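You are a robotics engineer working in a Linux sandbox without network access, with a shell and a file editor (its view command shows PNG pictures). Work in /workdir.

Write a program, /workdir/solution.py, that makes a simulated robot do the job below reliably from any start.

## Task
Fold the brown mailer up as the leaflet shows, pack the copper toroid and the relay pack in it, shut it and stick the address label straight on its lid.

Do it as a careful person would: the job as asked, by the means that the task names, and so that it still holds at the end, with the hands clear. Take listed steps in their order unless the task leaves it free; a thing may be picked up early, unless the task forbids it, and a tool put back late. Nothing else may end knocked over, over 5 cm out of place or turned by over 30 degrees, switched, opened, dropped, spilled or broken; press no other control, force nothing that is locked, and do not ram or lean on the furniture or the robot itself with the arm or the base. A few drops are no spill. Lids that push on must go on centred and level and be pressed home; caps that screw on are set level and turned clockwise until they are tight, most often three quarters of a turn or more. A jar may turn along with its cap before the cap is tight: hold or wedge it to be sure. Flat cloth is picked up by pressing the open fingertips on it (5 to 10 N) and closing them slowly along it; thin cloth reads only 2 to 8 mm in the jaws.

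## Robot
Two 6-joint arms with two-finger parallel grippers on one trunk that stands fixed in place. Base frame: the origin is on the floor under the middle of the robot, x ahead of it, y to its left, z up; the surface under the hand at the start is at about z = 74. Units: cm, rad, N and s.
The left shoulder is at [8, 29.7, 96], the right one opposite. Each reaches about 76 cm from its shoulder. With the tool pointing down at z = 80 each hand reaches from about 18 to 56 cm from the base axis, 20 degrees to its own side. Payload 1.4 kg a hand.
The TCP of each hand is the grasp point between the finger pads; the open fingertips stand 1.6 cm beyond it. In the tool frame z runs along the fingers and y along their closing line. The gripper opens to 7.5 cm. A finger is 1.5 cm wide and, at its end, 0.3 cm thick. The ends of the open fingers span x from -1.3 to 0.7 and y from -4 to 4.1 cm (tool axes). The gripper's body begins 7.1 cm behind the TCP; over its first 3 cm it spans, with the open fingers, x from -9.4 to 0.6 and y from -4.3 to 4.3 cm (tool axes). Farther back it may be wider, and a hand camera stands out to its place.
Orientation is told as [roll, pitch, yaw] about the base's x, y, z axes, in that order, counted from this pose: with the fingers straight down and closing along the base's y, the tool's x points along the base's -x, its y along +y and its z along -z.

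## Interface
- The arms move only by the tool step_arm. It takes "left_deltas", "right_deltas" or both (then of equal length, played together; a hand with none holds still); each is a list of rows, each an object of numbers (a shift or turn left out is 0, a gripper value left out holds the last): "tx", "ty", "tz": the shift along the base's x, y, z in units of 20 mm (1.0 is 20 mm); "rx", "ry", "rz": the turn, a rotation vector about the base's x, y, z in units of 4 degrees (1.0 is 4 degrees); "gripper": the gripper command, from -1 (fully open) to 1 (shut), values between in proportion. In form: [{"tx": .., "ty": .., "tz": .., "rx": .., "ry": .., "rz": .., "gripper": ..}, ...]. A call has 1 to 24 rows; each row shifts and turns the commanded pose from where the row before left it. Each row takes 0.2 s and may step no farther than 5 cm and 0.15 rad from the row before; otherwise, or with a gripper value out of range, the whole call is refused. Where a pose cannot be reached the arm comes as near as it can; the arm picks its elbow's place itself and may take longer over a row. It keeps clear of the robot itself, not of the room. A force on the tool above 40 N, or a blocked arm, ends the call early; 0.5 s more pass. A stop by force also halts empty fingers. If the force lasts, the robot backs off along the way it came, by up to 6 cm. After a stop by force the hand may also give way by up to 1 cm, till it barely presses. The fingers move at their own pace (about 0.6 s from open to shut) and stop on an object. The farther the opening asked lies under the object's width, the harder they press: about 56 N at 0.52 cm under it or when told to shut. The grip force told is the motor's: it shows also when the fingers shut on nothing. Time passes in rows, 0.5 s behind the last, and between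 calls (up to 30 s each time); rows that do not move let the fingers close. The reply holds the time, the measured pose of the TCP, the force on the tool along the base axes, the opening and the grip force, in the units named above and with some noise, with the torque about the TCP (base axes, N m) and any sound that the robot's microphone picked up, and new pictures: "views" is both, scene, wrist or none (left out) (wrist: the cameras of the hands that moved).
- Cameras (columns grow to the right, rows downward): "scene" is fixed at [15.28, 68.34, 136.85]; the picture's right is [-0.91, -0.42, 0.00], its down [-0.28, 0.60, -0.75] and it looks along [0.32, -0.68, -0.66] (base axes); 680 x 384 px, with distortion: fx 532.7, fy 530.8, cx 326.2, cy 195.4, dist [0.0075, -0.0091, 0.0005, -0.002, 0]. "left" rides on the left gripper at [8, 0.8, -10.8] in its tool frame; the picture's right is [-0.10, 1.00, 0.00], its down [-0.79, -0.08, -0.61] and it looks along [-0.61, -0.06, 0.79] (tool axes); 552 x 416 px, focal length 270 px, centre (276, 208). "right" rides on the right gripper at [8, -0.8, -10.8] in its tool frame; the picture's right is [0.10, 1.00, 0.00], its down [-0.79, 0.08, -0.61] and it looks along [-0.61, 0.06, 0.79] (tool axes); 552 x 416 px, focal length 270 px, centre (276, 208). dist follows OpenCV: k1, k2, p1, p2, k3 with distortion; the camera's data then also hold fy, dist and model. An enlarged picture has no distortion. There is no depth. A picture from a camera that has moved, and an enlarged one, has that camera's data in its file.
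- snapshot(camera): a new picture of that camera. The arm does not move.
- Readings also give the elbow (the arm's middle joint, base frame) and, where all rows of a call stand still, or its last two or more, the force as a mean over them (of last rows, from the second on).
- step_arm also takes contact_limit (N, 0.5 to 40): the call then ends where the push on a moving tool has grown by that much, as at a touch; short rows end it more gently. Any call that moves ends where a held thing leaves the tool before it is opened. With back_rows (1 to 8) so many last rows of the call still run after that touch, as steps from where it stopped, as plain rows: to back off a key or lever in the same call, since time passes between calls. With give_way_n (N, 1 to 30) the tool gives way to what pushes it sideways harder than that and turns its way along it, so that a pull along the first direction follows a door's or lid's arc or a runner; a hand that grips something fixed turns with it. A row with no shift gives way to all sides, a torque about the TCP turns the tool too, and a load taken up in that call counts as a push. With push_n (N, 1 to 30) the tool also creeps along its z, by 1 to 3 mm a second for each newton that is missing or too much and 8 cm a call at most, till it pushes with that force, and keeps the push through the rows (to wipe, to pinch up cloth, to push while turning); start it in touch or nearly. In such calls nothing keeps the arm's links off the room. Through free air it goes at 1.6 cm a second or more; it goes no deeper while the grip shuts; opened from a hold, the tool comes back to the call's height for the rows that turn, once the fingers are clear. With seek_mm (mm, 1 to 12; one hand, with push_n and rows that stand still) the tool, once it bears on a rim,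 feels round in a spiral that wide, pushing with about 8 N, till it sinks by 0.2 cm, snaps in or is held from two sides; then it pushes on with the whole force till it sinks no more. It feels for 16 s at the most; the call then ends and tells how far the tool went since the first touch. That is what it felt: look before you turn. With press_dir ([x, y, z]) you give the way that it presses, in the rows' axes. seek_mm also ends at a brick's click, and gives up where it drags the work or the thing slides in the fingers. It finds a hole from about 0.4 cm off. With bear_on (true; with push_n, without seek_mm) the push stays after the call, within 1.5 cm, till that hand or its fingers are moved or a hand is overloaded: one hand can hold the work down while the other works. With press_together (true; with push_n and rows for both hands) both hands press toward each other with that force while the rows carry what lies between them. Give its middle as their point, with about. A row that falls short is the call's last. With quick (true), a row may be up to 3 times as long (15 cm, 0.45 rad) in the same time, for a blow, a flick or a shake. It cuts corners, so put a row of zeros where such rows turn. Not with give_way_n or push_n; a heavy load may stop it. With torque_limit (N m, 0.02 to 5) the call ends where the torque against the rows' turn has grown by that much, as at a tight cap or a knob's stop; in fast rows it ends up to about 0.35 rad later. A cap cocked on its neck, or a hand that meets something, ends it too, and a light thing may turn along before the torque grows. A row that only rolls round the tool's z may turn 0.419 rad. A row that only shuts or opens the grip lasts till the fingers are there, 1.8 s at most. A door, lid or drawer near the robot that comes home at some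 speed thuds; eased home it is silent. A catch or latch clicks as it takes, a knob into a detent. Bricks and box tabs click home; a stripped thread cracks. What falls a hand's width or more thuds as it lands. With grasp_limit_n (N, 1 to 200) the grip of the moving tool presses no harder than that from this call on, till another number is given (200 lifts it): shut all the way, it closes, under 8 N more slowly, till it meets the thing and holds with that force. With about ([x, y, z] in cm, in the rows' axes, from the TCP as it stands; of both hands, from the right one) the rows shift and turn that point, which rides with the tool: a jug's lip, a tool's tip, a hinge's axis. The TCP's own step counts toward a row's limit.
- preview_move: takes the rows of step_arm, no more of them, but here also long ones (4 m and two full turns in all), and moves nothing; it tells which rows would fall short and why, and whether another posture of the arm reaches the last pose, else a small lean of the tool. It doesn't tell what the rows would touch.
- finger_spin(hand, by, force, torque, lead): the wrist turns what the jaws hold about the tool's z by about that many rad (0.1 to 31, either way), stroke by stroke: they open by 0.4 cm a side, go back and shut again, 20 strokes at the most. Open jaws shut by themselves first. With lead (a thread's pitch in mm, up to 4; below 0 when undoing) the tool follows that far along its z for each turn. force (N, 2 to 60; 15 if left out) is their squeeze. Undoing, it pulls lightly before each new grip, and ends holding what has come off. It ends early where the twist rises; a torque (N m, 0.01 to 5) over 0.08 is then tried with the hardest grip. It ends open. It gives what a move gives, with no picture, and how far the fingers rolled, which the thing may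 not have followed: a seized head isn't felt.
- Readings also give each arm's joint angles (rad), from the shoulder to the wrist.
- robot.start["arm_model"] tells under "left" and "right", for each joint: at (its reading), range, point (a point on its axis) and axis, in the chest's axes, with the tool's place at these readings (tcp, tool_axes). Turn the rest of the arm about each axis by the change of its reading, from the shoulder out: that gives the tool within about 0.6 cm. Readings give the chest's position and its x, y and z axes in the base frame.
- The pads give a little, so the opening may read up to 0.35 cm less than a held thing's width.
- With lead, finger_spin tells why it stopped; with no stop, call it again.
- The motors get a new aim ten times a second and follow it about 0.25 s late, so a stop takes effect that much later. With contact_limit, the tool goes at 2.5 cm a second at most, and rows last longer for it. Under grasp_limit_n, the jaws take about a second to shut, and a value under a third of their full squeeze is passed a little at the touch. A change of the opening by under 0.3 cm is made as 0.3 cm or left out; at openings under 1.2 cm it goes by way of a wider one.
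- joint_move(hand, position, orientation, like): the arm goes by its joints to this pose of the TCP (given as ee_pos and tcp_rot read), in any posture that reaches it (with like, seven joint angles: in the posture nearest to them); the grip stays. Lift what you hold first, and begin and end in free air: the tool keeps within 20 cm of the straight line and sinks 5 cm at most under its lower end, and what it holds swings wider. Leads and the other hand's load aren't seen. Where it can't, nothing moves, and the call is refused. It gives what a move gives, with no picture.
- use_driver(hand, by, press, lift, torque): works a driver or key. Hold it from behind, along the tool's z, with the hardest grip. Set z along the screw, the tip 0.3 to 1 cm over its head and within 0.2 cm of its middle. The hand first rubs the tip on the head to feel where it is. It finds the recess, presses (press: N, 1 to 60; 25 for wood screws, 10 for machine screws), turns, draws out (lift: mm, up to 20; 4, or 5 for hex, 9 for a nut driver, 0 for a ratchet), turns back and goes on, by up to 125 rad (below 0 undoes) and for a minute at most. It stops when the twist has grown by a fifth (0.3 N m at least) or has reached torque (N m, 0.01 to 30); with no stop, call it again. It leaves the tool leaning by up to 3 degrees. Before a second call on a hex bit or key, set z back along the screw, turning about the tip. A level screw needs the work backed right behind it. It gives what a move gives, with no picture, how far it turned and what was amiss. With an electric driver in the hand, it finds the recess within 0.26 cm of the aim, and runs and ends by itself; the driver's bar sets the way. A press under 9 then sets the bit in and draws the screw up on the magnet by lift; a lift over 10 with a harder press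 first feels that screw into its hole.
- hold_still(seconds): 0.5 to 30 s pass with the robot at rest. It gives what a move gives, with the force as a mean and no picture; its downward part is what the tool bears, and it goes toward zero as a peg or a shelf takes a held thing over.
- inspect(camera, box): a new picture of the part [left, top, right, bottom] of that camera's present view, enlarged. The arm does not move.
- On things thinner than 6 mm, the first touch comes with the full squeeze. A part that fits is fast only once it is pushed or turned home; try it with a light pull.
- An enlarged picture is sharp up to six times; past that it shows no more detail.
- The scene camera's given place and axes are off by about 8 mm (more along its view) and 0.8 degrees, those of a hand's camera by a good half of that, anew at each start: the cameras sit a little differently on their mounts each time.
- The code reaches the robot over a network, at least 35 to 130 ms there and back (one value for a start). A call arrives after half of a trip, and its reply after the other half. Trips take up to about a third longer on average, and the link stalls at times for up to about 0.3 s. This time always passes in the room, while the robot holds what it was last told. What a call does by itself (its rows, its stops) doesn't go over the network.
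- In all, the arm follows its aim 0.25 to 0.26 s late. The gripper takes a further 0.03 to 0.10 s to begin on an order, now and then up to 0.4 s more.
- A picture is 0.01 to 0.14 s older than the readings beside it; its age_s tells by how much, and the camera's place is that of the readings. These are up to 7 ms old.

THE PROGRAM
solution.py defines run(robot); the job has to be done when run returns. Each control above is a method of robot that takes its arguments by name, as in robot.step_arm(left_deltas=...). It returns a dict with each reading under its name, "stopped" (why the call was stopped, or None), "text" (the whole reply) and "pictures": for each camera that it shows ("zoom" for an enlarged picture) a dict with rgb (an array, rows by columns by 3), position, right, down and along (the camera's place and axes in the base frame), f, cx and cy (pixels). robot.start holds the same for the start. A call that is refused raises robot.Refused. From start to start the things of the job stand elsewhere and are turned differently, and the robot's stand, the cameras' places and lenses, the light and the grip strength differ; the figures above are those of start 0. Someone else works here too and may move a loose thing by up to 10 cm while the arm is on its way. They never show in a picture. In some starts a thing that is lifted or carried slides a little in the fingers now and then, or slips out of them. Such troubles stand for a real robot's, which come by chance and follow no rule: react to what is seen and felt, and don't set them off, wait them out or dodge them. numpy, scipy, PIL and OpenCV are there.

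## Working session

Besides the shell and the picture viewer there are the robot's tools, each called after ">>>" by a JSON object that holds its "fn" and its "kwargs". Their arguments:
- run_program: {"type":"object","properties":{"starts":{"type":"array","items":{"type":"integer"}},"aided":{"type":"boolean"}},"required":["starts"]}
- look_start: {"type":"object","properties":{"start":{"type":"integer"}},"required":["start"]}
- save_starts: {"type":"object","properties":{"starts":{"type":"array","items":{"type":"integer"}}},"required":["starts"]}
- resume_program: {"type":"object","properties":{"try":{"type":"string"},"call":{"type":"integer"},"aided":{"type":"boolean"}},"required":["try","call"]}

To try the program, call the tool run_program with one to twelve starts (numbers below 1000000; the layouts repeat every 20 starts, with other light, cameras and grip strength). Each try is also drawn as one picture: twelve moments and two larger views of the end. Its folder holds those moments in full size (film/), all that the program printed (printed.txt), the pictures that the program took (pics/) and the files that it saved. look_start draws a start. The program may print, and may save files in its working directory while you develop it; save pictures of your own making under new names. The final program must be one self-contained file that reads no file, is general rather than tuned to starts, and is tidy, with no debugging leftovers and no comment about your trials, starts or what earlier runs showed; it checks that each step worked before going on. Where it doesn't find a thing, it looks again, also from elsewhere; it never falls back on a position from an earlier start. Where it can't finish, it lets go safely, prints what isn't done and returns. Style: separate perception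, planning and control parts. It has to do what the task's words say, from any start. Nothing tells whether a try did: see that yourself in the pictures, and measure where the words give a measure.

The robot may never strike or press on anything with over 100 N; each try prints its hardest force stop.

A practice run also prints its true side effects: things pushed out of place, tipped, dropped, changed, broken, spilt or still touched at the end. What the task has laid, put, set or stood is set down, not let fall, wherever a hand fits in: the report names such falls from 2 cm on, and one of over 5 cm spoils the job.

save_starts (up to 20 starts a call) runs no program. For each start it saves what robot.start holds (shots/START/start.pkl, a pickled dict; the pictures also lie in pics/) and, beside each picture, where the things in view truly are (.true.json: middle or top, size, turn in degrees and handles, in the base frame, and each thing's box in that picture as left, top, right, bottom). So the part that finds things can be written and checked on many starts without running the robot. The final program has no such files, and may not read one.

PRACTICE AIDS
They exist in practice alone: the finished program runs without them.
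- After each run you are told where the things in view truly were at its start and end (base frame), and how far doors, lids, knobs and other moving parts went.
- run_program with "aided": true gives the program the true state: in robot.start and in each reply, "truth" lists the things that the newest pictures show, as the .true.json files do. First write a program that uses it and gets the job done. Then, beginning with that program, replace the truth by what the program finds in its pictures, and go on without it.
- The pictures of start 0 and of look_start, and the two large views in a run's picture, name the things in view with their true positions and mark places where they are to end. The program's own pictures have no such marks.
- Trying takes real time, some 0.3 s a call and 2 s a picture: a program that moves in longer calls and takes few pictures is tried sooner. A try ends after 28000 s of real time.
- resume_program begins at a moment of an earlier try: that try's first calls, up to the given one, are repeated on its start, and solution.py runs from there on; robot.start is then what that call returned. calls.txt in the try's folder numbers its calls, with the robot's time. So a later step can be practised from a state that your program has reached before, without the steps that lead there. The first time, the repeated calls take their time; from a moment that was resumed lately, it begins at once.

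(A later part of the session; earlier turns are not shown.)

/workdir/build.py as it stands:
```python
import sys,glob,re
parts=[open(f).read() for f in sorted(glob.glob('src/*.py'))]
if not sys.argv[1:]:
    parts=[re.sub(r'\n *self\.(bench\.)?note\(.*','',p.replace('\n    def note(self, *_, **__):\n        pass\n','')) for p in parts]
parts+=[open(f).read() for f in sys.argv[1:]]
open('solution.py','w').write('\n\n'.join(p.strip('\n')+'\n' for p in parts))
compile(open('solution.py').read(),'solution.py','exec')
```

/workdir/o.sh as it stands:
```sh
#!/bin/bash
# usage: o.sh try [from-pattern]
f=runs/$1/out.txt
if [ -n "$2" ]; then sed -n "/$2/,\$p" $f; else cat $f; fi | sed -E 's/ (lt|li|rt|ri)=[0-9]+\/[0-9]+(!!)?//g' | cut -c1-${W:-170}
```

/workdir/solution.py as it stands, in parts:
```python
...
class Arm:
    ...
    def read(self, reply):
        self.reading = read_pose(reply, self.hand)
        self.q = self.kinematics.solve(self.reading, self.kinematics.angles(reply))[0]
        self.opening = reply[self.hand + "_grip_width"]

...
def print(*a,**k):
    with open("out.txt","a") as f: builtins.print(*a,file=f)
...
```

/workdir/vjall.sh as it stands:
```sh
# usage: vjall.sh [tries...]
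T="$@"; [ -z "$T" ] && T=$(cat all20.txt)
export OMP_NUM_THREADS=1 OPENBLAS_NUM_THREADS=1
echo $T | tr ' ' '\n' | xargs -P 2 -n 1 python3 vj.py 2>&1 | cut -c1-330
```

```bash
cd /workdir && (bash vjall.sh > vj1.txt 2>&1 &); for s in 109 111; do grep -n -B6 -A3 "fell short" runs/142_start$s/out.txt | cut -c1-210; done; for t in runs/142_start1*; do echo $t $(./o.sh $(basename $t) "TASK lid" | grep -E "wedged|led\[|pressed" | sed -E 's/ +/ /g; s/w [0-9.]+ f \[[^]]*\]//; s/(lg|rg|back)=[0-9]+//g' | cut -c1-75); done
```

```text
230-     at[613] r tip [ 5.4 10.5 13. ] w 0.21 f [0.5, -1.7, 5.9] angles [ 32  -4 109] lag [ 0.3  0.3 -0.5] more [0. 0. 0.] 
231-     pushed[614] r tip [ 5.4 10.5 13. ] w 0.21 f [0.5, -1.7, 5.9]  
232-  obs[624] box [ 37.3   0.6 -91.4] err [-0.5 -0.4 -0.4] front=89/90 tuck=59/59 lt=82/88!! li=96/88!! lg=89/89 rt=83/88!! ri=96/89!! rg=87/89
233-TASK lid call 624 t 1276 real 1560 cpu 94
234-  look[627] box [ 37.2   0.6 -91.4] err [-0.6 -0.4 -0.4] rt=83/88!! ri=96/89!! rg=87/89
235-   [628] right hand out of reach, approached as far as the arm can: row 3 (row 3: the arm would meet the robot's body; 
236:lid: a move fell short
237-     trouble: front=89 tuck=59 back=89 lg=89 ['shut', 'shut', 'take_hold', 'take_down', 'play', 'play', 'play_rows', '<lambda>', '_', 'send']
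238-   [631] right hand out of reach, approached as far as the arm can: row 1 (row 1: the arm would meet the robot's body; 
239-  obs[638] box [ 40.2   0.2 -85.3] err [-0.6 -0.5 -0.3] front=89/91 tuck=59/63 lt=82/88!! li=96/88!! lg=89/89 rt=83/88!! ri=96/89!! rg=87/90
27-     slid[80] l tip [-9.9 26.9  0.2] w 0.00 f [-12.5, 3.2, 8.6] lags [2.1 0.2 2.4 1.3] right [-10.3  -5.6  11.8] 
28-     slid[81] l tip [-10.1  27.9   0.2] w 0.00 f [-7.2, -0.3, 10.6] lags [1.2 0.  1.4 0.8] right [-9.6 -6.8  8.8] 
29-     slid[82] l tip [-10.3  29.8   0.3] w 0.00 f [0.3, -1.9, 3.3] lags [-0.7 -0.  -1.3 -1.3] right [-4.1 -3.1  1.9] 
30-  obs[88] box [ 32.3   2.5 -92.6] err [-1.3 -0.3 -0.6] 
31-  look[90] box [ 32.3   2.5 -92.6] err [-1.3 -0.3 -0.6] 
32-   [95] left hand out of reach, approached as far as the arm can: row 1 (row 1: the arm would meet the robot's body; s
33:front: a move fell short
34-     trouble:  ['fold_front', 'pinch', 'play', 'play', 'play_rows', '<lambda>', '_', 'send']
35-  obs[104] box [ 32.2   2.5 -92.6] err [-1.3 -0.3 -0.6] 
36-TASK front call 104 t 143 real 152 cpu 14
--
44-     catch[129] l tip [-3.3 -7.   0.4] w 6.65 f [-2.8, 0.3, 21.1] attempt 1 press 18.0 squeeze 16.0 
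45-     rolled[131] l tip [-3.3 -6.5  1.1] w 4.42 f [-4.0, 2.0, 17.9]  front=4
46-  obs[138] box [ 32.5  -2.2 -92.2] err [-1.5 -0.5 -1.2] front=4/3 ri=0/-2
47-TASK front call 138 t 200 real 215 cpu 19
48-  look[140] box [ 32.5  -2.2 -92.2] err [-1.5 -0.5 -1.2] ri=0/-2
49-   [148] right hand out of reach, approached as far as the arm can: row 1 (row 1: the arm would meet the robot's body; 
50:front: a move fell short
51-     trouble: front=4 ['fold_front', 'pinch', 'play', 'play', 'play_rows', '<lambda>', '_', 'send']
52-  obs[157] box [ 32.3  -2.2 -92.6] err [-1.5 -0.5 -0.6] front=4/3 ri=0/-3
53-TASK front call 157 t 223 real 238 cpu 21
runs/142_start102 wedged[623] l tip [-0.4 1.5 11.9] tuck=106 front=89 lid=12 led[650] l tip [-0.4 -2.1 7.4] tuck=129 front=89 lid=64 pressed[652] l tip [-0.7 -3.4 5.7] front=89 tuck=88 lid=91
runs/142_start103 wedged[552] l tip [-0.7 1.4 12.1] tuck=104 lid=11 front=89 led[581] l tip [-0.6 -2. 7.2] tuck=113 lid=70 front=89 pressed[583] l tip [-0.9 -3.9 5.7] front=89 tuck=88 lid=91
runs/142_start107 wedged[632] l tip [-0.2 1.4 11.9] tuck=108 front=89 lid=12 led[662] l tip [-0.4 -2. 7.2] tuck=126 lid=67 front=90 pressed[664] l tip [-0.7 -3.3 5.7] front=89 tuck=88 lid=91
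runs/142_start109 wedged[658] l tip [-0.3 1.2 11.9] tuck=103 lid=14 front=89 led[682] l tip [-0.4 -2.1 7.1] tuck=122 lid=69 front=89 pressed[684] l tip [-0.6 -3.4 5.6] lid=91 front=89 tuck=88
runs/142_start111 wedged[604] l tip [-0.3 1.3 11.8] tuck=108 lid=13 front=89 led[624] l tip [-0.6 -2. 7.2] tuck=117 lid=70 front=90 pressed[626] l tip [-0.9 -4. 5.7] lid=91 front=89 tuck=88
runs/142_start112 wedged[590] l tip [-0.1 1.3 11.9] tuck=106 front=89 lid=13 led[613] l tip [-0.6 -2.1 7.1] tuck=122 front=90 lid=69 pressed[615] l tip [-0.7 -3.7 5.6] front=89 tuck=88 lid=91
runs/142_start113 wedged[601] l tip [-0.2 1.4 11.8] tuck=107 front=89 lid=12 led[617] l tip [-0.5 -1.9 7.2] tuck=126 front=89 lid=67 pressed[619] l tip [-0.8 -3.1 5.6] front=89 tuck=88 lid=91
runs/142_start114 wedged[507] l tip [-0.3 1.5 11.7] tuck=112 front=89 lid=8 led[528] l tip [-0.5 -2.1 7.3] tuck=128 front=90 lid=64 pressed[530] l tip [-0.6 -3.6 5.6] front=89 tuck=88 lid=91
runs/142_start115 wedged[586] r tip [ 0.5 1.2 12.1] front=89 tuck=103 lid=13 led[609] r tip [ 0.6 -2.2 6.7] front=89 tuck=111 lid=76 pressed[611] r tip [ 0.9 -3.5 5.8] front=89 tuck=88 lid=91
runs/142_start116 wedged[584] r tip [ 0.2 1.3 11.8] front=89 tuck=107 lid=11 led[605] r tip [ 0.5 -2.1 7.3] front=89 tuck=127 lid=64 pressed[607] r tip [ 0.7 -3.3 5.5] front=89 tuck=88 lid=91
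runs/142_start117 wedged[526] r tip [ 0.6 1.5 12.1] tuck=105 lid=9 front=89 led[554] r tip [ 0.5 -2. 7.3] tuck=103 lid=70 front=89 pressed[556] r tip [ 1.3 -3.7 5.6] front=89 tuck=88 lid=91
runs/142_start119 wedged[618] l tip [-0.2 1.5 11.9] tuck=108 lid=11 front=89 led[639] l tip [-0.6 -2.1 7.3] tuck=127 lid=65 front=90 pressed[641] l tip [-0.7 -3.9 5.6] lid=91 front=89 tuck=88
```

```bash
cd /workdir && python3 build.py && cat > unused.py <<'EOF'
import ast,re,collections
s=open('solution.py').read(); t=ast.parse(s)
uses=collections.Counter()
for n in ast.walk(t):
    if isinstance(n,ast.Name) and isinstance(n.ctx,ast.Load): uses[n.id]+=1
    if isinstance(n,ast.Attribute) and isinstance(n.ctx,ast.Load): uses[n.attr]+=1
defs=[]
for n in ast.walk(t):
    if isinstance(n,(ast.FunctionDef,ast.ClassDef)): defs.append((n.name,n.lineno))
    if isinstance(n,ast.Name) and isinstance(n.ctx,ast.Store): defs.append((n.id,n.lineno))
    if isinstance(n,ast.Attribute) and isinstance(n.ctx,ast.Store): defs.append((n.attr,n.lineno))
    if isinstance(n,(ast.Import,ast.ImportFrom)):
        for a in n.names: defs.append((a.asname or a.name,n.lineno))
print('unused',[(d,l) for d,l in defs if not uses[d] and not d.startswith('__') and d not in('_','run')])
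for f in ast.walk(t):
    if isinstance(f,ast.FunctionDef):
        loads={n.id for n in ast.walk(f) if isinstance(n,ast.Name) and isinstance(n.ctx,ast.Load)}
        st={n.id for n in ast.walk(f) if isinstance(n,ast.Name) and isinstance(n.ctx,ast.Store)}|{a.arg for a in f.args.args}
        u=st-loads-{'_','self','cls'}
        if u: print(f.name,f.lineno,u)
L=s.split('\n'); print(len(L),'lines; longest',max(map(len,L)),'over140',sum(len(l)>140 for l in L),'over 120',sum(len(l)>120 for l in L))
print([ (i+1,l.strip()[:60]) for i,l in enumerate(L) if re.search(r'\b(print|open|pickle|imwrite|truth|trial|start \d)',l)])
EOF
python3 unused.py; python3 -c "import pyflakes" ; python3 -c "import black"
```

```text
unused [('copper', 360), ('purple', 361)]
3597 lines; longest 177 over140 24 over 120 198
[(478, '"""The camera\'s mount, shifted so that the open fingertips l'), (583, '"""Whether a picture from above shows a good part of the ite'), (605, '"""How bright the picture is, with fine print wiped out, for'), (628, 'finger = np.array([(x, y + picture.opening / 2, TIP + 0.4 - '), (917, 'trial = belief.copy()'), (919, 'fit_mailer(trial, pictures)'), (921, 'search_hinge(trial, pictures, name, table)'), (922, 'belief.expect(name, deg(trial.angles[name]), 3)'), (1158, 'room is scant, and the row from which on the fingers may mov'), (1204, 'trial, hand, first = list(route), random.choice(list(targets'), (1207, 'trial[i] = {**route[i], hand: route[i][hand] + shift}'), (1208, 'lack, route = min((lack, route), (shortfall(trial), trial), '), (1261, '"""One row\'s aim for one hand: the tool\'s pose, the opening,'), (1289, '"""Raises a flat panel with one hand: one open finger stands'), (1483, 'how far the finger stays off the panel, and the opening."""'), (1501, '"""`returns` are the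 stages on the way back; `finger` picks '), (1792, '"""Shuts the lid with one open hand: its front finger bends '), (1796, "REACH, WIDE = 3.6, 5.6  # of the fingertips beyond the tuck'"), (1822, '"""The wrist\'s lean and the opening with one fingertip on th'), (2060, 'PLAY = 0.6  # by which the fingers open to let go'), (2061, 'opening = OPEN'), (2114, 'PRESS, opening = 8.0, 0.0'), (2163, '"""A transfer of an item into the open mailer, or None. The '), (2246, 'self.grip, self.opening = self.closing(0), 2 * FLAP * math.s'), (2262, 'if not allows([self.viewing, self.approach, self.astride], s'), (2346, 'self.opening = reply[self.hand + "_grip_width"]'), (2578, 'picture.opening = arm.opening'), (2651, 'mount = find_fingertips(self.rig.picture(hand, [156, 115, 39'), (2769, '"""The items that are seen to lie in the open mailer."""'), (2878, 'if self.arms[hand].opening < plan.WIDTH + 0.4 or self.rig.re'), (2879, 'self.open_pinch(hand, frame, path[-1])'), (2884, 'self.open_pinch(hand, frame, path[-1])'), (2887, 'def open_pinch(self, hand, frame, last):'), (2946, 'if isinstance(hold, Grip) and self.arms[holder].opening < 0.'), (2979, 'if self.arms[hand].opening < 0.1:'), (3018, 'if self.arms[side].opening < 0.6:'), (3080, 'if self.arms[hand].opening < 0.1:'), (3138, 'width = min(max(arm.opening + 1.5, 2.5), OPEN)'), (3165, 'self.rig.travel({plan.hand: plan.opening}, **{plan.hand: pla'), (3173, 'if self.room.body_leeway(plan.hand, self.room.commanded(plan'), (3188, 'return self.arms[plan.hand].opening > min(plan.width, 4.2) -'), (3203, 'if abs(self.arms[hand].opening - plan.width) > 0.8:'), (3251, 'self.rig.travel({hand: plan.opening}, **{hand: self.watcher.'), (3262, 'self.bench.play(label, **{hand: [Step(plan.closing(plan.pitc'), (3267, 'self.bench.play(label, **{hand: [Step(plan.astride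 @ pose(-b'), (3359, 'open_sides = [side for side in ("right", "left") if side + "'), (3364, 'if len(open_sides) == 2 and self.angle("back") < 9 and self.'), (3366, 'if len(open_sides) == 2 and ("back" not in self.done or self'), (3368, 'for side, end in [(side, "back") for side in open_sides] + ['), (3372, 'if open_sides and self.angle("back") < (81 if self.tries["up'), (3374, 'if open_sides:'), (3375, 'return "rolling", functools.partial(self.roll, open_sides), '), (3409, 'print(f"{name}: {trouble}")'), (3419, 'print(f"looking: {trouble}")'), (3591, 'print("The mailer is folded, packed, shut and labelled.")'), (3593, 'print(f"Not done: {trouble}")')]Traceback (most recent call last):
  File "<string>", line 1, in <module>
    import pyflakes
ModuleNotFoundError: No module named 'pyflakes'
Traceback (most recent call last):
  File "<string>", line 1, in <module>
    import black
ModuleNotFoundError: No module named 'black'
```

```bash
cd /workdir && cat src/36_pushes.py
```

```text
def _finger_surface():
    """Points over the finger on the tool's +y side, with the jaws shut."""
    points = []
    for back in np.r_[np.arange(0, 3, 0.25), np.arange(3, 7.3, 0.5)]:
        low, high, thickness = finger_section(back)
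        points += [(x, y, TIP - back) for x in np.linspace(low, high, 3 + int(2 * (high - low))) for y in (0, thickness)]
    return np.array(points)


FINGER_SURFACE = _finger_surface()


def leaning(side, back, camera):
    """Tool axes with the wrist so many degrees toward the mailer's right and toward its front."""
    return aimed(Z + X * math.tan(rad(side)) - Y * math.tan(rad(back)), camera)


class Stage:
    """A moment of a push: hinge angles (degrees), the fingertip's spot on the panel, the tool's axes, the force,
    how far the finger stays off the panel, and the opening."""

    def __init__(self, angles, spot, axes, force=0.0, off=0.0, width=0.0):
        self.angles, self.spot, self.axes, self.force, self.off, self.width = angles, vec(*spot), axes, force, off, width

    def toward(self, other, share):
        mix = lambda a, b: a + (b - a) * share
        return Stage({name: mix(angle, other.angles[name]) for name, angle in self.angles.items()},
                     mix(self.spot, other.spot), blend(pose(rotation=self.axes), pose(rotation=other.axes), share)[:3, :3],
                     mix(self.force, other.force), mix(self.off, other.off), mix(self.width, other.width))


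class Push:
    """Turns panels by pushing on the outside of one of them with a finger, while the other hand holds the mailer."""

    GAIN, CORRECTIONS = 1.2, 2  # N for each cm that the finger trails, and how often that is made up at a stage

    def __init__(self, hand, panel, angles, stages, returns, holds, finger=0, touched=(), reach_in=4.5):
        """`returns` are the stages on the way back; `finger` picks one of the open fingers by its side of the tool;
        `touched` are further panels that the fingers may touch; `holds` gives the other hand's choices for a frame."""
        self.hand, self.panel, self.rest, self.stages, self.returns = hand, panel, angles, stages, returns
        self.holds, self.finger, self.touched, self.hold, self.reach_in = holds, finger, [panel, *touched], None, reach_in

    def tip(self, stage):
        return vec(0, self.finger * stage.width / 2, TIP)

    def angles(self, stage):
        return {**self.rest, **{name: rad(angle) for name, angle in stage.angles.items()}}

    def normal(self, stage):
        return panel_poses(self.angles(stage))[self.panel][:3, 2]

    def step(self, stage, more=np.zeros(3)):
        """The step at which the finger lies against the panel, by its tip or by its face."""
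        panel = panel_poses(self.angles(stage))[self.panel]
        tool = placed(stage.axes, apply(panel, vec(*stage.spot, 0)), self.tip(stage))
        sides = [self.finger] if stage.width else (-1, 1)
        surface = np.vstack([(FINGER_SURFACE + Y * stage.width / 2) * [1, side, 1] for side in sides])
        local = apply(inv(panel) @ tool, surface)
        through = np.where(inside_polygon(PANELS[self.panel][3], local), local[:, 2], -np.inf)
        first = np.argmax(through)
        return Step(pose(-panel[:3, 2] * (through[first] + stage.off)) @ tool, stage.width,
                    panel[:3, :3] @ self.force(stage) + more, surface[first])

    def force(self, stage):
        """The finger's force, in the axes of the flat blank."""
        return stage.force * Z

    def between(self, a, b, stride=0.9):
        """The stages after a up to b, one for each row."""
        stages = (a, a.toward(b, 0.5), b)
        tools = [self.step(stage).target for stage in stages]
        tips = [apply(tool, self.tip(stage)) for tool, stage in zip(tools, stages)]
        count = math.ceil(max(np.linalg.norm(np.diff(tips, axis=0), axis=1).sum() / stride, gap(tools[0], tools[2])[1] / 0.07, 1))
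        return [a.toward(b, (i + 1) / count) for i in range(count)]

    def drawn_back(self, stage, share=1.0):
        return self.step(stage).target @ pose(-Z * self.reach_in * share)

    def fits(self, room, frame, _):
        """Whether both hands have room with the mailer in this frame; chooses the holding hand's pose."""
        stages = self.stages[:1] + [a.toward(b, share) for a, b in zip(self.stages, self.stages[1:]) for share in (0.5, 1)]
        stroke = [self.step(stage) for stage in stages]
        ends = [Step(self.drawn_back(stage), stage.width) for stage in (self.stages[0], self.returns[-1])]
        if not room.allows(self.hand, [step.within(frame) for step in stroke + ends], None):
            return False
        states = [self.angles(stage) for stage in stages]
        others = [name for name in PANEL_NAMES if name not in self.touched]
        for state, step in zip(states, stroke):
            postures = room.postures(self.hand, frame @ step.target, step.width)
            if (card_gap(postures, standing_card(frame, [state], self.touched), slice(None)) < 0.2
                    or card_gap(postures, standing_card(frame, [state], others), slice(FINGER_BALLS, None)) < 0.3):
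                return False
        if self.holds is None:
            return True
        self.hold = choose_hold(room, OTHER[self.hand], frame, self.holds(frame), stroke + ends,
                                states + [self.angles(self.returns[-1])])
        return self.hold is not None


class Swing(Push):
    """Turns a panel that is gripped by its faces; the stages give the tool's axes in the flat blank."""

    def step(self, stage, more=np.zeros(3)):
        panel = panel_poses(self.angles(stage))[self.panel]
        return Step(panel @ placed(stage.axes, vec(*stage.spot, CARD / 2), (0, 0, TIP)), stage.width, more)

    def nearest_stage(self, tool):
        course = (stage for a, b in zip(self.stages[1:], self.stages[2:]) for stage in self.between(a, b))
        return min(course, key=lambda stage: gap(self.step(stage).target, tool)[0])


def pressing(hand, points):
    return lambda frame: presses(hand, points, frame)


def among(holds):
    return lambda _: holds


def card_gap(postures, card, balls):
    """Least distance from some of a hand's balls to these points of card."""
    return (cKDTree(card).query(postures.centres[balls])[0] - postures.radii[balls]).min() if len(card) else np.inf


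def back_wall_pushes(angles, end, hands=HANDS, hold=None):
    """The ways to lift the back wall over by the side edge of the tuck; a hold may be given that the other hand keeps."""
    start = deg(angles["back"])
    for lean, back, turn in ((48, 20, 0), (48, 35, 0), (48, 28, 25), (48, 35, 25), (48, 42, 0), (40, 28, 0)):
        for hand in hands:
            s = SIDES[hand]
            stage = lambda wall, force, off=0.0: Stage(
                {"back": wall, "lid": 9 * force, "tuck": 2 * force}, (5.6 * s, 21),
                leaning(s * lean, np.interp(wall, [20, 80], [back, 0]), heading(rad(s * turn - 90))), force, off)
            stages = [stage(start, 0, np.interp(start, [12, 19], [0.3, 1.5]))]
            stages += [stage(wall, 0.9) for wall in np.linspace(start + 12, end, max(2, math.ceil((end - start) / 30)))]
            anchors = [(-u * s, v) for u, v in ((12, -2.5), (13.5, -2.5), (16.5, -2.5), (13.5, 1), (16.5, 2))]
            yield Push(hand, "tuck", {**angles, "tilt": 0.0}, stages, [stage(0.56 * end, 0, 0.8)],
                       among([hold]) if hold else pressing(OTHER[hand], anchors))


class BaseTilt:
    """Starts the crease of the flat back wall: one hand presses that wall down, the other tilts the base up by the front wall
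    and then goes under the tuck. On the way down it draws the tuck out from under whatever stands behind it."""

    SET = 20  # degrees that the crease keeps

    def __init__(self, grip, tilt, end):
        self.hand, self.grip, self.tilt, self.end = grip.hand, grip, tilt, end
        self.lowering = grip.lifting([24, 24, 24, 21, 18, 15, 12, 9, 6, 3, 0], [0.8, 1.6, 2.4, 2.4, 2.2, 1.8, 1.3, 0.8, 0.4, 0.1, 0])
        self.hold = self.push = None

    def fits(self, room, frame, angles):
        holder, tilts = OTHER[self.hand], np.linspace(0, self.tilt, 4)
        stroke = [Step(self.grip.approach, self.grip.width)] + self.grip.lifting(tilts)
        held = [Step(self.grip.first, self.grip.width), Step(self.grip.tool, self.grip.width), Step(self.grip.tool, force=self.grip.force)]
        if not room.allows(self.hand, [step.within(frame) for step in stroke + held + self.lowering[2::2]], None):
            return False
        states = [{**angles, "front": rad(89), "tilt": tilt, "back": tilt} for tilt in rad(tilts)]
        spots = [(u * SIDES[holder], 6.3) for u in (6.5, 10.5)]
        self.hold = choose_hold(room, holder, frame, presses(holder, spots, frame), stroke, states)
        if self.hold is None:
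            return False
        self.push = fitting(room, frame, back_wall_pushes({**angles, "back": rad(self.SET)}, self.end, [self.hand]), angles)
        return self.push is not None

    def push_at(self, room, frame, angles):
        """The push for the back wall as it really stands."""
        return fitting(room, frame, back_wall_pushes(angles, self.end, [self.hand], self.push.hold), angles) or self.push


def base_tilts(angles):
    grips = [FrontGrip(hand, angles, *grip) for grip in ((4.4, 38), (3.4, 48, 3.3), (2.6, 57, 3.7)) for hand in HANDS]
    return [BaseTilt(grip, tilt, end) for end in (132, 100) for tilt in (56, 50) for grip in grips]


def front_wall_raisings(hands, angles):
    """The ways to fold the front wall over, and before that to raise it if it is too flat to get behind."""
    return [Together(front_folds()) if angles["front"] > rad(15) else Together(front_folds(), pinches(hands))]


def back_wall_uprightings(angles):
    """The ways to hold the back wall against its ears' stop, so that it stays nearly upright."""
    for push in back_wall_pushes(angles, 97):
        push.returns[0].angles["back"] = 84
        yield push


def wall_creases(angles):
    """The ways to press the raised back wall as far over as it goes, so that it will stay upright."""
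    for lean, back, u in ((52, -14, 0), (58, -14, 0), (52, -20, 2)):
        for hand, s in SIDES.items():
            stage = lambda wall, force, off=0.0: Stage({"back": wall, "lid": 3 * force}, (u * s, 13.2),
                                                       leaning(s * lean, np.interp(wall, [75, 105, 145], [back, 0, 8]), -Y), force, off)
            stages = [stage(deg(angles["back"]), 0, 1.5), stage(105, 0.6), stage(130, 1.2), stage(143, 3.5)]
            yield Push(hand, "lid", angles, stages, [stage(110, 0), stage(84, 0, 1)],
                       pressing(OTHER[hand], [(-u * s, -2.5) for u in (12, 13.5, 16.5)]), touched=["tuck"])


def back_ear_pushes(side, angles, end=152):
    """The ways to sweep an ear of the back wall round until it nearly lies on that wall."""
    name, s = side + " back ear", SIDES[side]
    start = deg(angles[name])
    for lean, back, turn in ((55, 46, 100), (53, 40, 90)):
        axes = leaning(s * lean, back, s * heading(rad(-s * turn)))
        stage = lambda ear, force, off=0.0: Stage({name: ear, "back": np.interp(ear, [60, 150], [91, 72])},
                                                  (11.6 * s, HALF_WIDTH + np.interp(ear, [0, 156], [2.4, 1.9])), axes, force, off)
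        stages = [stage(start, 0, 1.6)] + [stage(ear, np.interp(ear, [30, 90], [2.2, 1.5]))
                                           for ear in np.linspace(start + 25, end, math.ceil((end - start) / 32))]
        yield Push(side, name, {**angles, "front": rad(89)}, stages, [stage(120, 0), stage(88, 0, 0.7)],
                   among(front_grips(OTHER[side], angles)))


def front_ear_swings(side, angles):
    """The ways to grip an ear of the front wall from above and turn it round."""
    name, s = side + " front ear", SIDES[side]
    for end, slant, start in ((160, 0, 20), (156, 8, 24), (160, 0, 32)):
        axes = aimed(-Y - s * X * math.tan(rad(slant)), -s * X)
        stage = lambda ear, width=0: Stage({name: ear}, (11.5 * s, -7.1), axes, 0, 0, width)
        start = max(start, deg(angles[name]))
        yield Swing(side, name, angles, [stage(start, 5), stage(start), stage(90), stage(end)], [stage(94), stage(94, 2.5)],
                    pressing(OTHER[side], [(-u * s, v) for u, v in ((5, 0), (12, 0), (13.5, -2.5))]), touched=["front"])


def roll_pushes(side, angles):
    """The ways to raise a side wall and curl its strip over the ears, ending with a finger on either side of it."""
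    s = SIDES[side]
    names = [side + part for part in (" outer", " top", " inner")]
    for back in (31, 36, 25):
        def stage(wall, top, inner, reach, lean, force, width=0.0):
            return Stage(dict(zip(names, (wall, top, inner))), (s * (15.11 + reach), np.interp(wall, [15, 70], [-2.5, 0])),
                         leaning(s * lean, np.interp(wall, [20, 90], [5, back]), -Y), force, 0, width)
        stages = [stage(5, 4, 3, 4.4, 52, 0), stage(15, 12, 6, 4.2, 48, 0.7), stage(40, 22, 10, 3.6, 32, 0.7),
                  stage(65, 22, 10, 3.6, 15, 0.7), stage(88, 24, 10, 3.6, 5, 0.8), stage(92, 48, 12, 3.6, 0, 1.6, 3.0),
                  stage(91, 76, 12, 3.8, 0, 1.6, 5.8), stage(90, 96, 20, 4.0, 0, 1.6, 5.2),
                  stage(90, 96, 48, 4.2, 0, 1.6, 3.8), stage(90, 90, 70, 4.2, 0, 1.6, 2.4)]
        yield Push(side, names[2], {**angles, "front": rad(89)}, stages, stages[-1:], among(front_grips(OTHER[side], angles)), s,
                   names[:2] + [side + " front ear", side + " back ear"])


def rolls(sides, angles):
    return (push for side in sides for push in roll_pushes(side, angles))


def across(side, slant):
    """Tool axes for gripping a panel by its faces, with the wrist toward the blank's back and so far to one side."""
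    return aimed(Y * math.cos(rad(slant)) + SIDES[side] * X * math.sin(rad(slant)), SIDES[side] * X - Y)


def tuck_grips(hand, angles, then):
    """Holds on the flat tuck's side edge, which take the lid from some hinge angles to others."""
    flats = [placed(across(hand, slant), vec(5.6 * SIDES[hand], 20.8, CARD / 2), (0, 0, TIP)) for slant in (79, 85)]
    return [Grip(panel_poses(then)["tuck"] @ flat, ("tuck",), panel_poses(angles)["tuck"] @ flat, 1, 3.4) for flat in flats]


def leaned(angles, lean):
    """The hinge angles once the lid has been taken to a slope in degrees, with the back wall giving its share."""
    wall = angles["back"] + 0.35 * (rad(lean) - slope(angles, "lid"))
    return {**angles, "back": wall, "lid": rad(lean) - wall}


def swing(hand, name, angles, spot, axes, course, holds):
    """Grips a panel and takes it through a course of slopes for the lid and angles for itself; the last is its rest."""
    def stage(state, width=0):
        lid = leaned(angles, state[0])
        return Stage({"back": deg(lid["back"]), "lid": deg(lid["lid"]), name: state[1]}, spot, axes, 0, 0, width)
    return Swing(hand, name, angles, [stage(course[0], 5.5)] + [stage(state) for state in course[:-1]],
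                 [stage(course[-1]), stage(course[-1], 2.5)], among(holds), touched=["lid", "tuck", hand + " wing"])


def wing_swings(side, angles):
    """The ways to crease a wing while the other hand holds the lid upright, with the tuck bent out of the way."""
    name, held = side + " wing", {**angles, "tuck": angles["tuck"] - rad(11)}
    for end in (152, 148, 143):
        course = [(88, angle) for angle in (deg(angles[name]), 75, end, 92)]
        for slant in (35, 32):
            yield swing(side, name, held, (11.7 * SIDES[side], 15.3), across(side, slant), course,
                        tuck_grips(OTHER[side], angles, leaned(held, 88)))


def tuck_swings(angles):
    """The ways to crease the tuck, while the other hand tilts the mailer back to bring the turn within the wrist's range."""
    for tilt in (20, 24, 28, 32):
        for slant in (60, 50, 72):
            for hand, s in SIDES.items():
                stage = lambda tuck, share, width=0: Stage({"tilt": tilt * share, "lid": -4 * share, "tuck": tuck}, (5.7 * s, 21.1),
                                                           across(hand, slant), 0, 0, width)
                start, grips = deg(angles["tuck"]), [FrontGrip(OTHER[hand], angles, 2.6, low, 3.7, 3.2) for low in (59, 55)]
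                yield Swing(hand, "tuck", angles, [stage(start, 0, 5), stage(start, 0), stage(max(start, 45), 0.7), stage(109, 1)],
                            [stage(75, 0.5), stage(60, 0), stage(60, 0, 2)], among(grips),
                            touched=["lid", hand + " wing"], reach_in=3.6)


def lid_presses(hand, frame, spot, force):
    """Ways to press on the level lid."""
    return presses(hand, [spot], frame, HEIGHT + CARD, force, ("lid", "tuck", *WINGS))


def lid_press(room, frame, spot, force, hands=HANDS):
    """The first hand and hold with room for pressing on a spot of the lid while the other hand rests, or None."""
    for hand in hands:
        resting = room.postures(OTHER[hand], rest_pose(OTHER[hand]))
        for hold in lid_presses(hand, frame, spot, force):
            stroke = [Step(hold.tool, 0, hold.force).within(frame)]
            if room.allows(hand, stroke, None) and clearance(room.commanded(hand, stroke).centres, resting.centres, resting.radii).min() > ARM_GAP + 1:
                return hand, hold
    return None


class FrontStop:
    """A finger before the front wall, for the mailer to lean on."""

    width, touched = 0.0, ("front",)

    def __init__(self, axes, along):
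        self.tool = placed(axes, vec(along, 0.4 - HALF_WIDTH, 2.6), tip_corner(axes, Y))
        self.force, self.approach = Y * 0.01, pose(vec(0, -2, 2)) @ self.tool

    def taking(self):
        return [Step(pose(vec(0, -y, z)) @ self.tool) for y, z in ((2, 1), (1.8, 0), (1.2, 0), (0.6, 0), (0, 0))]

    def loosening(self):
        return []

    def leaving(self):
        return [Step(pose(vec(0, -y, z)) @ self.tool) for y, z in ((0.6, 0), (1.4, 0.3), (2, 1), (2, 2))]


class Shutting:
    """Shuts the lid with one open hand: its front finger bends the tuck in, the other closes on the lid behind it,
    the wedge so held is led in behind the front wall, and the rear finger presses the lid down. The other hand keeps
    the mailer from sliding."""

    REACH, WIDE = 3.6, 5.6  # of the fingertips beyond the tuck's crease, and their opening at first

    def __init__(self, hand, angles, side, first):
        """The wrist leans to the side throughout, and at first by so many degrees to the front."""
        self.hand, self.rest, self.hold = hand, angles, None
        self.upright = aimed(Z + SIDES[hand] * X * math.tan(rad(side)), SIDES[hand] * X)
        mixes = lambda a, b, count: np.linspace(a, b, count + 1)[1:]
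        lid = deg(angles["lid"])
        ahead = np.clip(lid - 20, 0, 24)
        start = vec(lid, min(deg(angles["tuck"]), 60), first + ahead / 2)
        bent, wedged = vec(10, 100, -20) + ahead * vec(1, 0.3, 1.15), vec(18, 102, self.REACH) + ahead * vec(1, 0.3, 0)
        self.approach = raised(self.step("tuck", start[:2], start[2], self.WIDE).target, 2.5)
        self.bending = [Step(raised(self.approach, -down), self.WIDE) for down in (1, 1.8, 2.4)]
        self.bending += [self.step("tuck", row[:2], row[2], self.WIDE, row[3]) for row in mixes([*start, 0.8], [*bent, 2.5], 7)]
        self.bending += [self.step("tuck", row[:2], *row[2:], 2.5) for row in mixes([*bent, self.WIDE], [*wedged[:2], *self.wedge(*wedged)], 4)]
        course = [*mixes(wedged, [46, 110, 3.5], 8 - int(ahead / 4)), (49, 114, 3.4), (52, 118, 3.2), (55, 120, 3), (58, 119, 2.8),
                  (62, 115, 2.6), (66, 111, 2.35), (70, 108, 2.1), (74, 105, 1.9)]
        self.leading = [self.step("lid", row[:2], *self.wedge(*row), 3, np.interp(row[0], [20, 60], [2.5, 1])) for row in course]
        self.pressing = [self.step("lid", (lid, 90), lean, width, force) for lid, lean, width, force in (
            (75, 11, 3.8, 3.5), (75.5, 6, 4.2, 4), (76, 2, 4.7, 4), (77, 0, 5.4, 4.5), (79, 0, 6.4, 5), (81, 0, 6.4, 5), (84, 0, 6.4, 6),
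            (87, 0, 6.4, 8), (90, 0, 6.4, 10), (90, 0, 6.4, 13), (90, 0, 6.4, 13))]

    def state(self, lid, tuck):
        return {**self.rest, "lid": rad(lid), "tuck": rad(tuck)}

    def wedge(self, lid, tuck, reach):
        """The wrist's lean and the opening with one fingertip on the lid and the other so far along the tuck."""
        _, back, up = self.REACH * -vec(0, -math.sin(rad(lid)), math.cos(rad(lid))) - reach * vec(0, -math.sin(rad(lid + tuck)), math.cos(rad(lid + tuck)))
        return deg(math.atan2(up, back)), math.hypot(back, up)

    def step(self, panel, state, lean, width, down=0.0, forward=0.0):
        """The step with a fingertip on the tuck or the lid, at these angles of the two; the wrist leans to the front."""
        way, axes = 1 if panel == "tuck" else -1, rot(X * rad(lean)) @ self.upright
        spot = vec(SIDES[self.hand], PANELS["tuck"][1][1] + way * self.REACH, 0)
        tip = vec(0.6, -way * np.sign(self.upright[1, 1]) * width / 2, TIP)
        return Step(placed(axes, apply(panel_poses(self.state(*state))[panel], spot), tip), width, -Z * down - Y * forward, tip)

    def fits(self, room, frame, _):
        stroke = [Step(self.approach, self.WIDE)] + self.bending[::3] + self.leading[::-3] + self.pressing[::2]
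        if not room.allows(self.hand, [step.within(frame) for step in stroke], None):
            return False
        s = -SIDES[self.hand]
        stops = [FrontStop(leaning(s * side, front, s * X + Y * turn), s * along)
                 for along in (0, 0.7, 1.5, 2.5, 3.5) for side in (56, 64, 48) for front in (14, 24) for turn in (0, 0.5, 1.2)]
        self.hold = choose_hold(room, OTHER[self.hand], frame, stops, stroke, [self.rest, self.state(46, 110)])
        return self.hold is not None


def shuttings(angles):
    return (Shutting(hand, angles, side, first) for first in (-8, 4) for side in (30, 40) for hand in HANDS)
```

```bash
cd /workdir && awk 'length>138 {print FILENAME":"FNR": "$0}' src/*.py; cat vj1.txt | sed -E 's/pinch fold//; s/ (rbe|lbe|lfe|rfe|bw|roll|rw|lw)\b//g' | cut -c1-260
```

```text
src/21_survey.py:131:                            for low, high, thickness in [finger_section(back)] for x in (low - 0.3, high) for y in (-0.3, thickness + 0.4)])
src/22_tracking.py:117:         outside = np.isinf(self.model.first_hit(self.picture.pose[:3, 3], self.picture.rays(self.pixels + self.normals * sides[:, 1:]))[0])
src/22_tracking.py:118:         inside = np.isfinite(self.model.first_hit(self.picture.pose[:3, 3], self.picture.rays(self.pixels + self.normals * sides[:, :1]))[0])
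src/22_tracking.py:120:         telling = (inside & outside & self.skyline & table.shows_bare(ground) & (self.picture.rays(self.pixels)[:, 2] < 0) & (pale | brown).all(1))
src/32_routes.py:31:     return placed(room.kinematics[hand].chain(first + share * (last - first))[0][:3, :3], tips[0] + share * (tips[1] - tips[0]), FINGERTIP)
src/32_routes.py:68:         postures = {hand: room.postures(hand, [stage[hand] for stage in tools], np.interp(shares, [0.3, 0.6], widths[hand])) for hand in HANDS}
src/32_routes.py:80:         route = route[:1] + [{hand: a[hand] + (b[hand] - a[hand]) * share for hand in HANDS} for a, b in zip(route, route[1:]) for share in (0.5, 1)]
src/32_routes.py:125:             if min(room.body_leeway(hand, pushing).min() - 0.4, clearance(pushing.centres, worker.centres, worker.radii).min() - ARM_GAP) > room.caution:
src/35_strokes.py:70:                 and room.allows(self.hand, [step.within(frame) for step in self.stroke], standing_card(frame, [angles], family(self.edge.name))))
src/36_pushes.py:155:         held = [Step(self.grip.first, self.grip.width), Step(self.grip.tool, self.grip.width), Step(self.grip.tool, force=self.grip.force)]
src/36_pushes.py:304:             if room.allows(hand, stroke, None) and clearance(room.commanded(hand, stroke).centres, resting.centres, resting.radii).min() > ARM_GAP + 1:
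src/36_pushes.py:347:         self.bending += [self.step("tuck", row[:2], *row[2:], 2.5) for row in mixes([*bent, self.WIDE], [*wedged[:2], *self.wedge(*wedged)], 4)]
src/36_pushes.py:360:         _, back, up = self.REACH * -vec(0, -math.sin(rad(lid)), math.cos(rad(lid))) - reach * vec(0, -math.sin(rad(lid + tuck)), math.cos(rad(lid + tuck)))
src/37_places.py:135:         spare[..., 0] = np.minimum(spare[..., 0], room.leeway(hand, room.postures(hand, tools[:, :, 0] + shifts(3 * normals[:, None])), card))
src/37_places.py:137:             spare[..., 0] = np.minimum(spare[..., 0], room.leeway(hand, room.postures(hand, tools[:, :, 0]), card[card[:, 2] > TABLE_Z + HEIGHT]) + 0.6)
src/37_places.py:143:                 for spot in range(len(tracks)) for k in np.argsort(0.06 * slants - counts[spot], kind="stable")[:8] if counts[spot, k] > 1]
src/37_places.py:151:         for grip, hand in [(grip, hand) for hand in HANDS for grip in front_grips(hand, angles) + [FrontGrip(hand, angles, 2.4, 17), FrontGrip(hand, angles, 3.4, 3, 3.2, 3.6)]]:
src/37_places.py:187:         yield {hand: pose((x + shift, -side * (y - shift), z - shift / 2), rot(Z * rad(-side * turn)) @ rot(-Y * rad(lean)) @ TOOL_DOWN) for hand, side in SIDES.items()}
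src/38_things.py:36:         return room.allows(self.hand, [Step(tool, OPEN) for tool in (self.approach, blend(self.approach, self.taking, 0.5), self.taking)], card)
src/38_things.py:79:         self.stroke = press.taking() + [Step(pose(share * self.shift) @ press.tool, force=press.force + 0.3 * self.PRESS * unit(self.shift))
src/38_things.py:88:     easy = lambda point, more: point[0] > 28 + more and min(math.dist(point[:2], arm.points[0][:2]) for arm in room.kinematics.values()) < 56 - more
src/38_things.py:95:         if easy(frame[:3, 3] + shift, 2) and min(spare(hull + share * shift) - share for share in np.linspace(0, 1, 9)) > min(spare(hull), 0.5) - 0.2:
src/38_things.py:242:         self.flat, self.lowering = flat, [turn_about(LABEL_HALF[1] * Y, -slope * X) @ flap_bent(self.pitch - slope) @ flat for slope in slopes]
src/40_control.py:202:             self.reply = self.robot.joint_move(hand=hand, position=self.reply[hand + "_ee_pos"], orientation=self.reply[hand + "_tcp_rot"],
src/45_watching.py:171:         return self.vantage(hand, self.belief.box @ LABEL_PLACE, bearings, (50, 42, 34), (27, 31, 35), self.room.beside(OTHER[hand], steps))
src/45_watching.py:182:         hand = self.visit_any(lambda hand: self.vantage(hand, self.belief.box, SIDES[hand] * vec(20, 0, 40, 60, 90) - 90, (72, 66, 60), (30, 27)))
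src/50_folding.py:17:         step = lambda hand, k, share=1.0, way=np.zeros(3), more=0.0: Step(plan.tools[hand][k], force=share * plan.force(hand, k, way) + more)
src/50_folding.py:37:         self.rig.play({hand: [step(hand, -1, share) for share in (0.55, 0)] + [Step(off(hand, -1, distance)) for distance in (0.5, 1.5, 3)]
src/50_folding.py:225:             self.play(frame, **{side: [Step(astride(z), 0, -Z * squeeze * k) for z, k in ((1.6, 0.3), (1.3, 0.6), (1, 0.9), (0.7, 1.2), (0.7, 1.2))]})
src/50_folding.py:255:             self.rig.withdraw({hand: [Step(last, force=-Z * press) for press in (4, 0)] + [Step(raised(last, z), OPEN) for z in (0.5, 1.5, 3)]})
src/50_folding.py:354:                     self.rig.play({hand: [Step(arm.tool @ pose(-Z * back), width) for back in (0, 0.3, 1, 2.5, 4, 5.5)]}, grasp_limit_n=200)
src/55_things.py:119:             self.bench.play(label, **{hand: [Step(plan.closing(plan.pitch / 2), max(1.5, plan.opening / 2))] * 3 + [Step(plan.grip, 0)] * 5})
src/55_things.py:125:             self.bench.play(label, **{hand: [Step(plan.astride @ pose(-back * Z), plan.opening) for back in (0, 0, 0, 0.5, 1, 2, 3.5, 5)]})
src/55_things.py:163:         self.bench.play(frame, **{hand: [Step(raised(plan.lowering[0], z)) for z in (1, 0.65, 0.3)] + [Step(tool) for tool in plan.lowering]})
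src/55_things.py:173:         self.bench.play(frame, **{hand: [Step(plan.lowering[-1], 0.5)] + [Step(plan.leaving[0], 1.0)] * 3 + [Step(tool, 1.0) for tool in plan.leaving]})
```

```bash
cd /workdir && sed -n 125,137p src/21_survey.py; sed -n 146,196p src/37_places.py; sed -n 66,72p src/35_strokes.py; sed -n 130,144p src/37_places.py
```

```text
def own_gripper(picture):
    """Mask of what a hand's own fingers and body hide from its camera."""
    mask = np.zeros(picture.rgb.shape[:2], np.uint8)
    if picture.source != "scene":
        tool = picture.pose @ inv(picture.mount)
        finger = np.array([(x, y + picture.opening / 2, TIP + 0.4 - back) for back in (0, 3, 7.5)
                           for low, high, thickness in [finger_section(back)] for x in (low - 0.3, high) for y in (-0.3, thickness + 0.4)])
        body = np.array([(x, y, -6.3) for x in (-9.8, 0.9) for y in (-5.2, 5.2)] + [(-9.8, y, -10) for y in (-5.2, 5.2)])
        for part in (finger, finger * [1, -1, 1], body):
            corners = np.clip(picture.project(apply(tool, part)), -3000, 3000).astype(np.int32)
            cv2.fillConvexPoly(mask, cv2.convexHull(corners), 1)
    return mask > 0

class Carry:
    """Slides the mailer along as much of a path as a hand can that grips its front wall."""

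    def __init__(self, room, path, angles):
        card, self.path = standing_card(path[0], [angles], ("front",)), []
        for grip, hand in [(grip, hand) for hand in HANDS for grip in front_grips(hand, angles) + [FrontGrip(hand, angles, 2.4, 17), FrontGrip(hand, angles, 3.4, 3, 3.2, 3.6)]]:
            taking = [Step(grip.approach, grip.width), Step(grip.first, grip.width), Step(grip.first, 0, grip.force)]
            if not room.allows(hand, [step.within(path[0]) for step in taking], card):
                continue
            postures = room.postures(hand, np.array(path)[:, None] @ np.array([grip.approach, grip.tool]), grip.width)
            count = np.sum(np.minimum.accumulate(room.leeway(hand, postures).min(1)) > 0.8 + room.caution)
            if count > len(self.path):
                self.hand, self.grip, self.path = hand, grip, path[:count]


def vantage(room, hand, target, bearings, elevations, distances, card):
    """The first pose with room for the hand from which its camera sees a point clear of the fingers; failing that, the roomiest."""
    lens = vec(8, 0, -10.8)
    tools = [placed(aimed(side * math.cos(rad(up + 16)) + Z * math.sin(rad(up + 16)), side),
                    target + distance * (side * math.cos(rad(up)) + Z * math.sin(rad(up))), lens)
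             for side in map(heading, bearings) for distance in distances for up in elevations]
    spare = room.leeway(hand, room.postures(hand, tools, OPEN), card)
    return tools[np.argmax(np.minimum(spare, 1.5))]


def vantages(room, box, angles):
    """Poses from which both hands see the whole mailer."""
    points = apply(box, mailer_points(angles))
    middle = (points.min(0) + points.max(0)) / 2 * [1, 1, 0] + Z * (TABLE_Z + 4)
    for turn in (0, 15, 30):
        tools = {hand: vantage(room, hand, middle, -side * rad(np.array([125, 110, 140, 95, 75]) - turn), (42, 36, 48), (38, 34), points)
                 for hand, side in SIDES.items()}
        left, right = (room.postures(hand, tools[hand]) for hand in HANDS)
        if clearance(left.centres, right.centres, left.radii) > ARM_GAP + 2:
            return tools
    return {hand: rest_pose(hand, 100) for hand in HANDS}


def survey_poses(shift):
    """Poses of both hands that between them show the whole table."""
    for x, y, z, turn, lean in ((25, 27, 101, -20, 0), (25, 27, 101, 22, 0), (38, 24, 99, -5, 28)):
        yield {hand: pose((x + shift, -side * (y - shift), z - shift / 2), rot(Z * rad(-side * turn)) @ rot(-Y * rad(lean)) @ TOOL_DOWN) for hand, side in SIDES.items()}


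def calibration_poses(room, hand, middle):
    """Varied poses from which a hand sees the flat blank."""
    side = SIDES[hand]
    tools = [pose(middle + [x, side * y, z], rot(Z * rad(side * turn)) @ rot(Y * rad(pitch)) @ rot(X * rad(side * roll)) @ TOOL_DOWN)
             for x, y, z, turn, pitch, roll in ((5, -10, 14, 0, 0, 0), (3, -4, 10, 50, -25, 0), (0, 0, 10, -20, -25, 20),
                                                (0, -4, 9, 30, 0, -25), (3, -9, 8, 80, -10, 0), (3, 0, 8, 0, -20, 0))]
    return [tool for tool, spare in zip(tools, room.leeway(hand, room.postures(hand, tools, OPEN))) if spare > 1]
                for roll in rolls]

    def fits(self, room, frame, angles):
        return (apply(frame @ self.start(), self.catching)[0] > room.things["table"].edge + 0.6
                and room.allows(self.hand, [step.within(frame) for step in self.stroke], standing_card(frame, [angles], family(self.edge.name))))


        tools = np.array([Press(leaning_axes(-SIDES[hand] * Y, -X, *lean), np.zeros(3)).tool for lean in self.leans])
        tools = tools[None, :, None] + shifts(tracks[:, None])
        postures = room.postures(hand, tools)
        spare = np.minimum(room.leeway(hand, postures), room.body_leeway(hand, postures) - 1.5 - room.caution)
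        spare = np.minimum(spare, tracks[:, None, :, 0] - room.things["table"].edge - 1)
        spare[..., 0] = np.minimum(spare[..., 0], room.leeway(hand, room.postures(hand, tools[:, :, 0] + shifts(3 * normals[:, None])), card))
        if self.leans is self.WALL_LEANS:
            spare[..., 0] = np.minimum(spare[..., 0], room.leeway(hand, room.postures(hand, tools[:, :, 0]), card[card[:, 2] > TABLE_Z + HEIGHT]) + 0.6)
        spare[..., 1:][np.abs(np.diff(postures.q, axis=2)).max(-1) > 1] = 0
        counts = np.sum(np.minimum.accumulate(spare, 2) > 1.2, 2)
        slants = np.array([math.hypot(*lean[:2]) for lean in self.leans])
        return [types.SimpleNamespace(spot=spot, count=counts[spot, k], lean=slants[k], tools=tools[spot, k],
                                      centres=postures.centres[spot, k], radii=postures.radii)
                for spot in range(len(tracks)) for k in np.argsort(0.06 * slants - counts[spot], kind="stable")[:8] if counts[spot, k] > 1]
```

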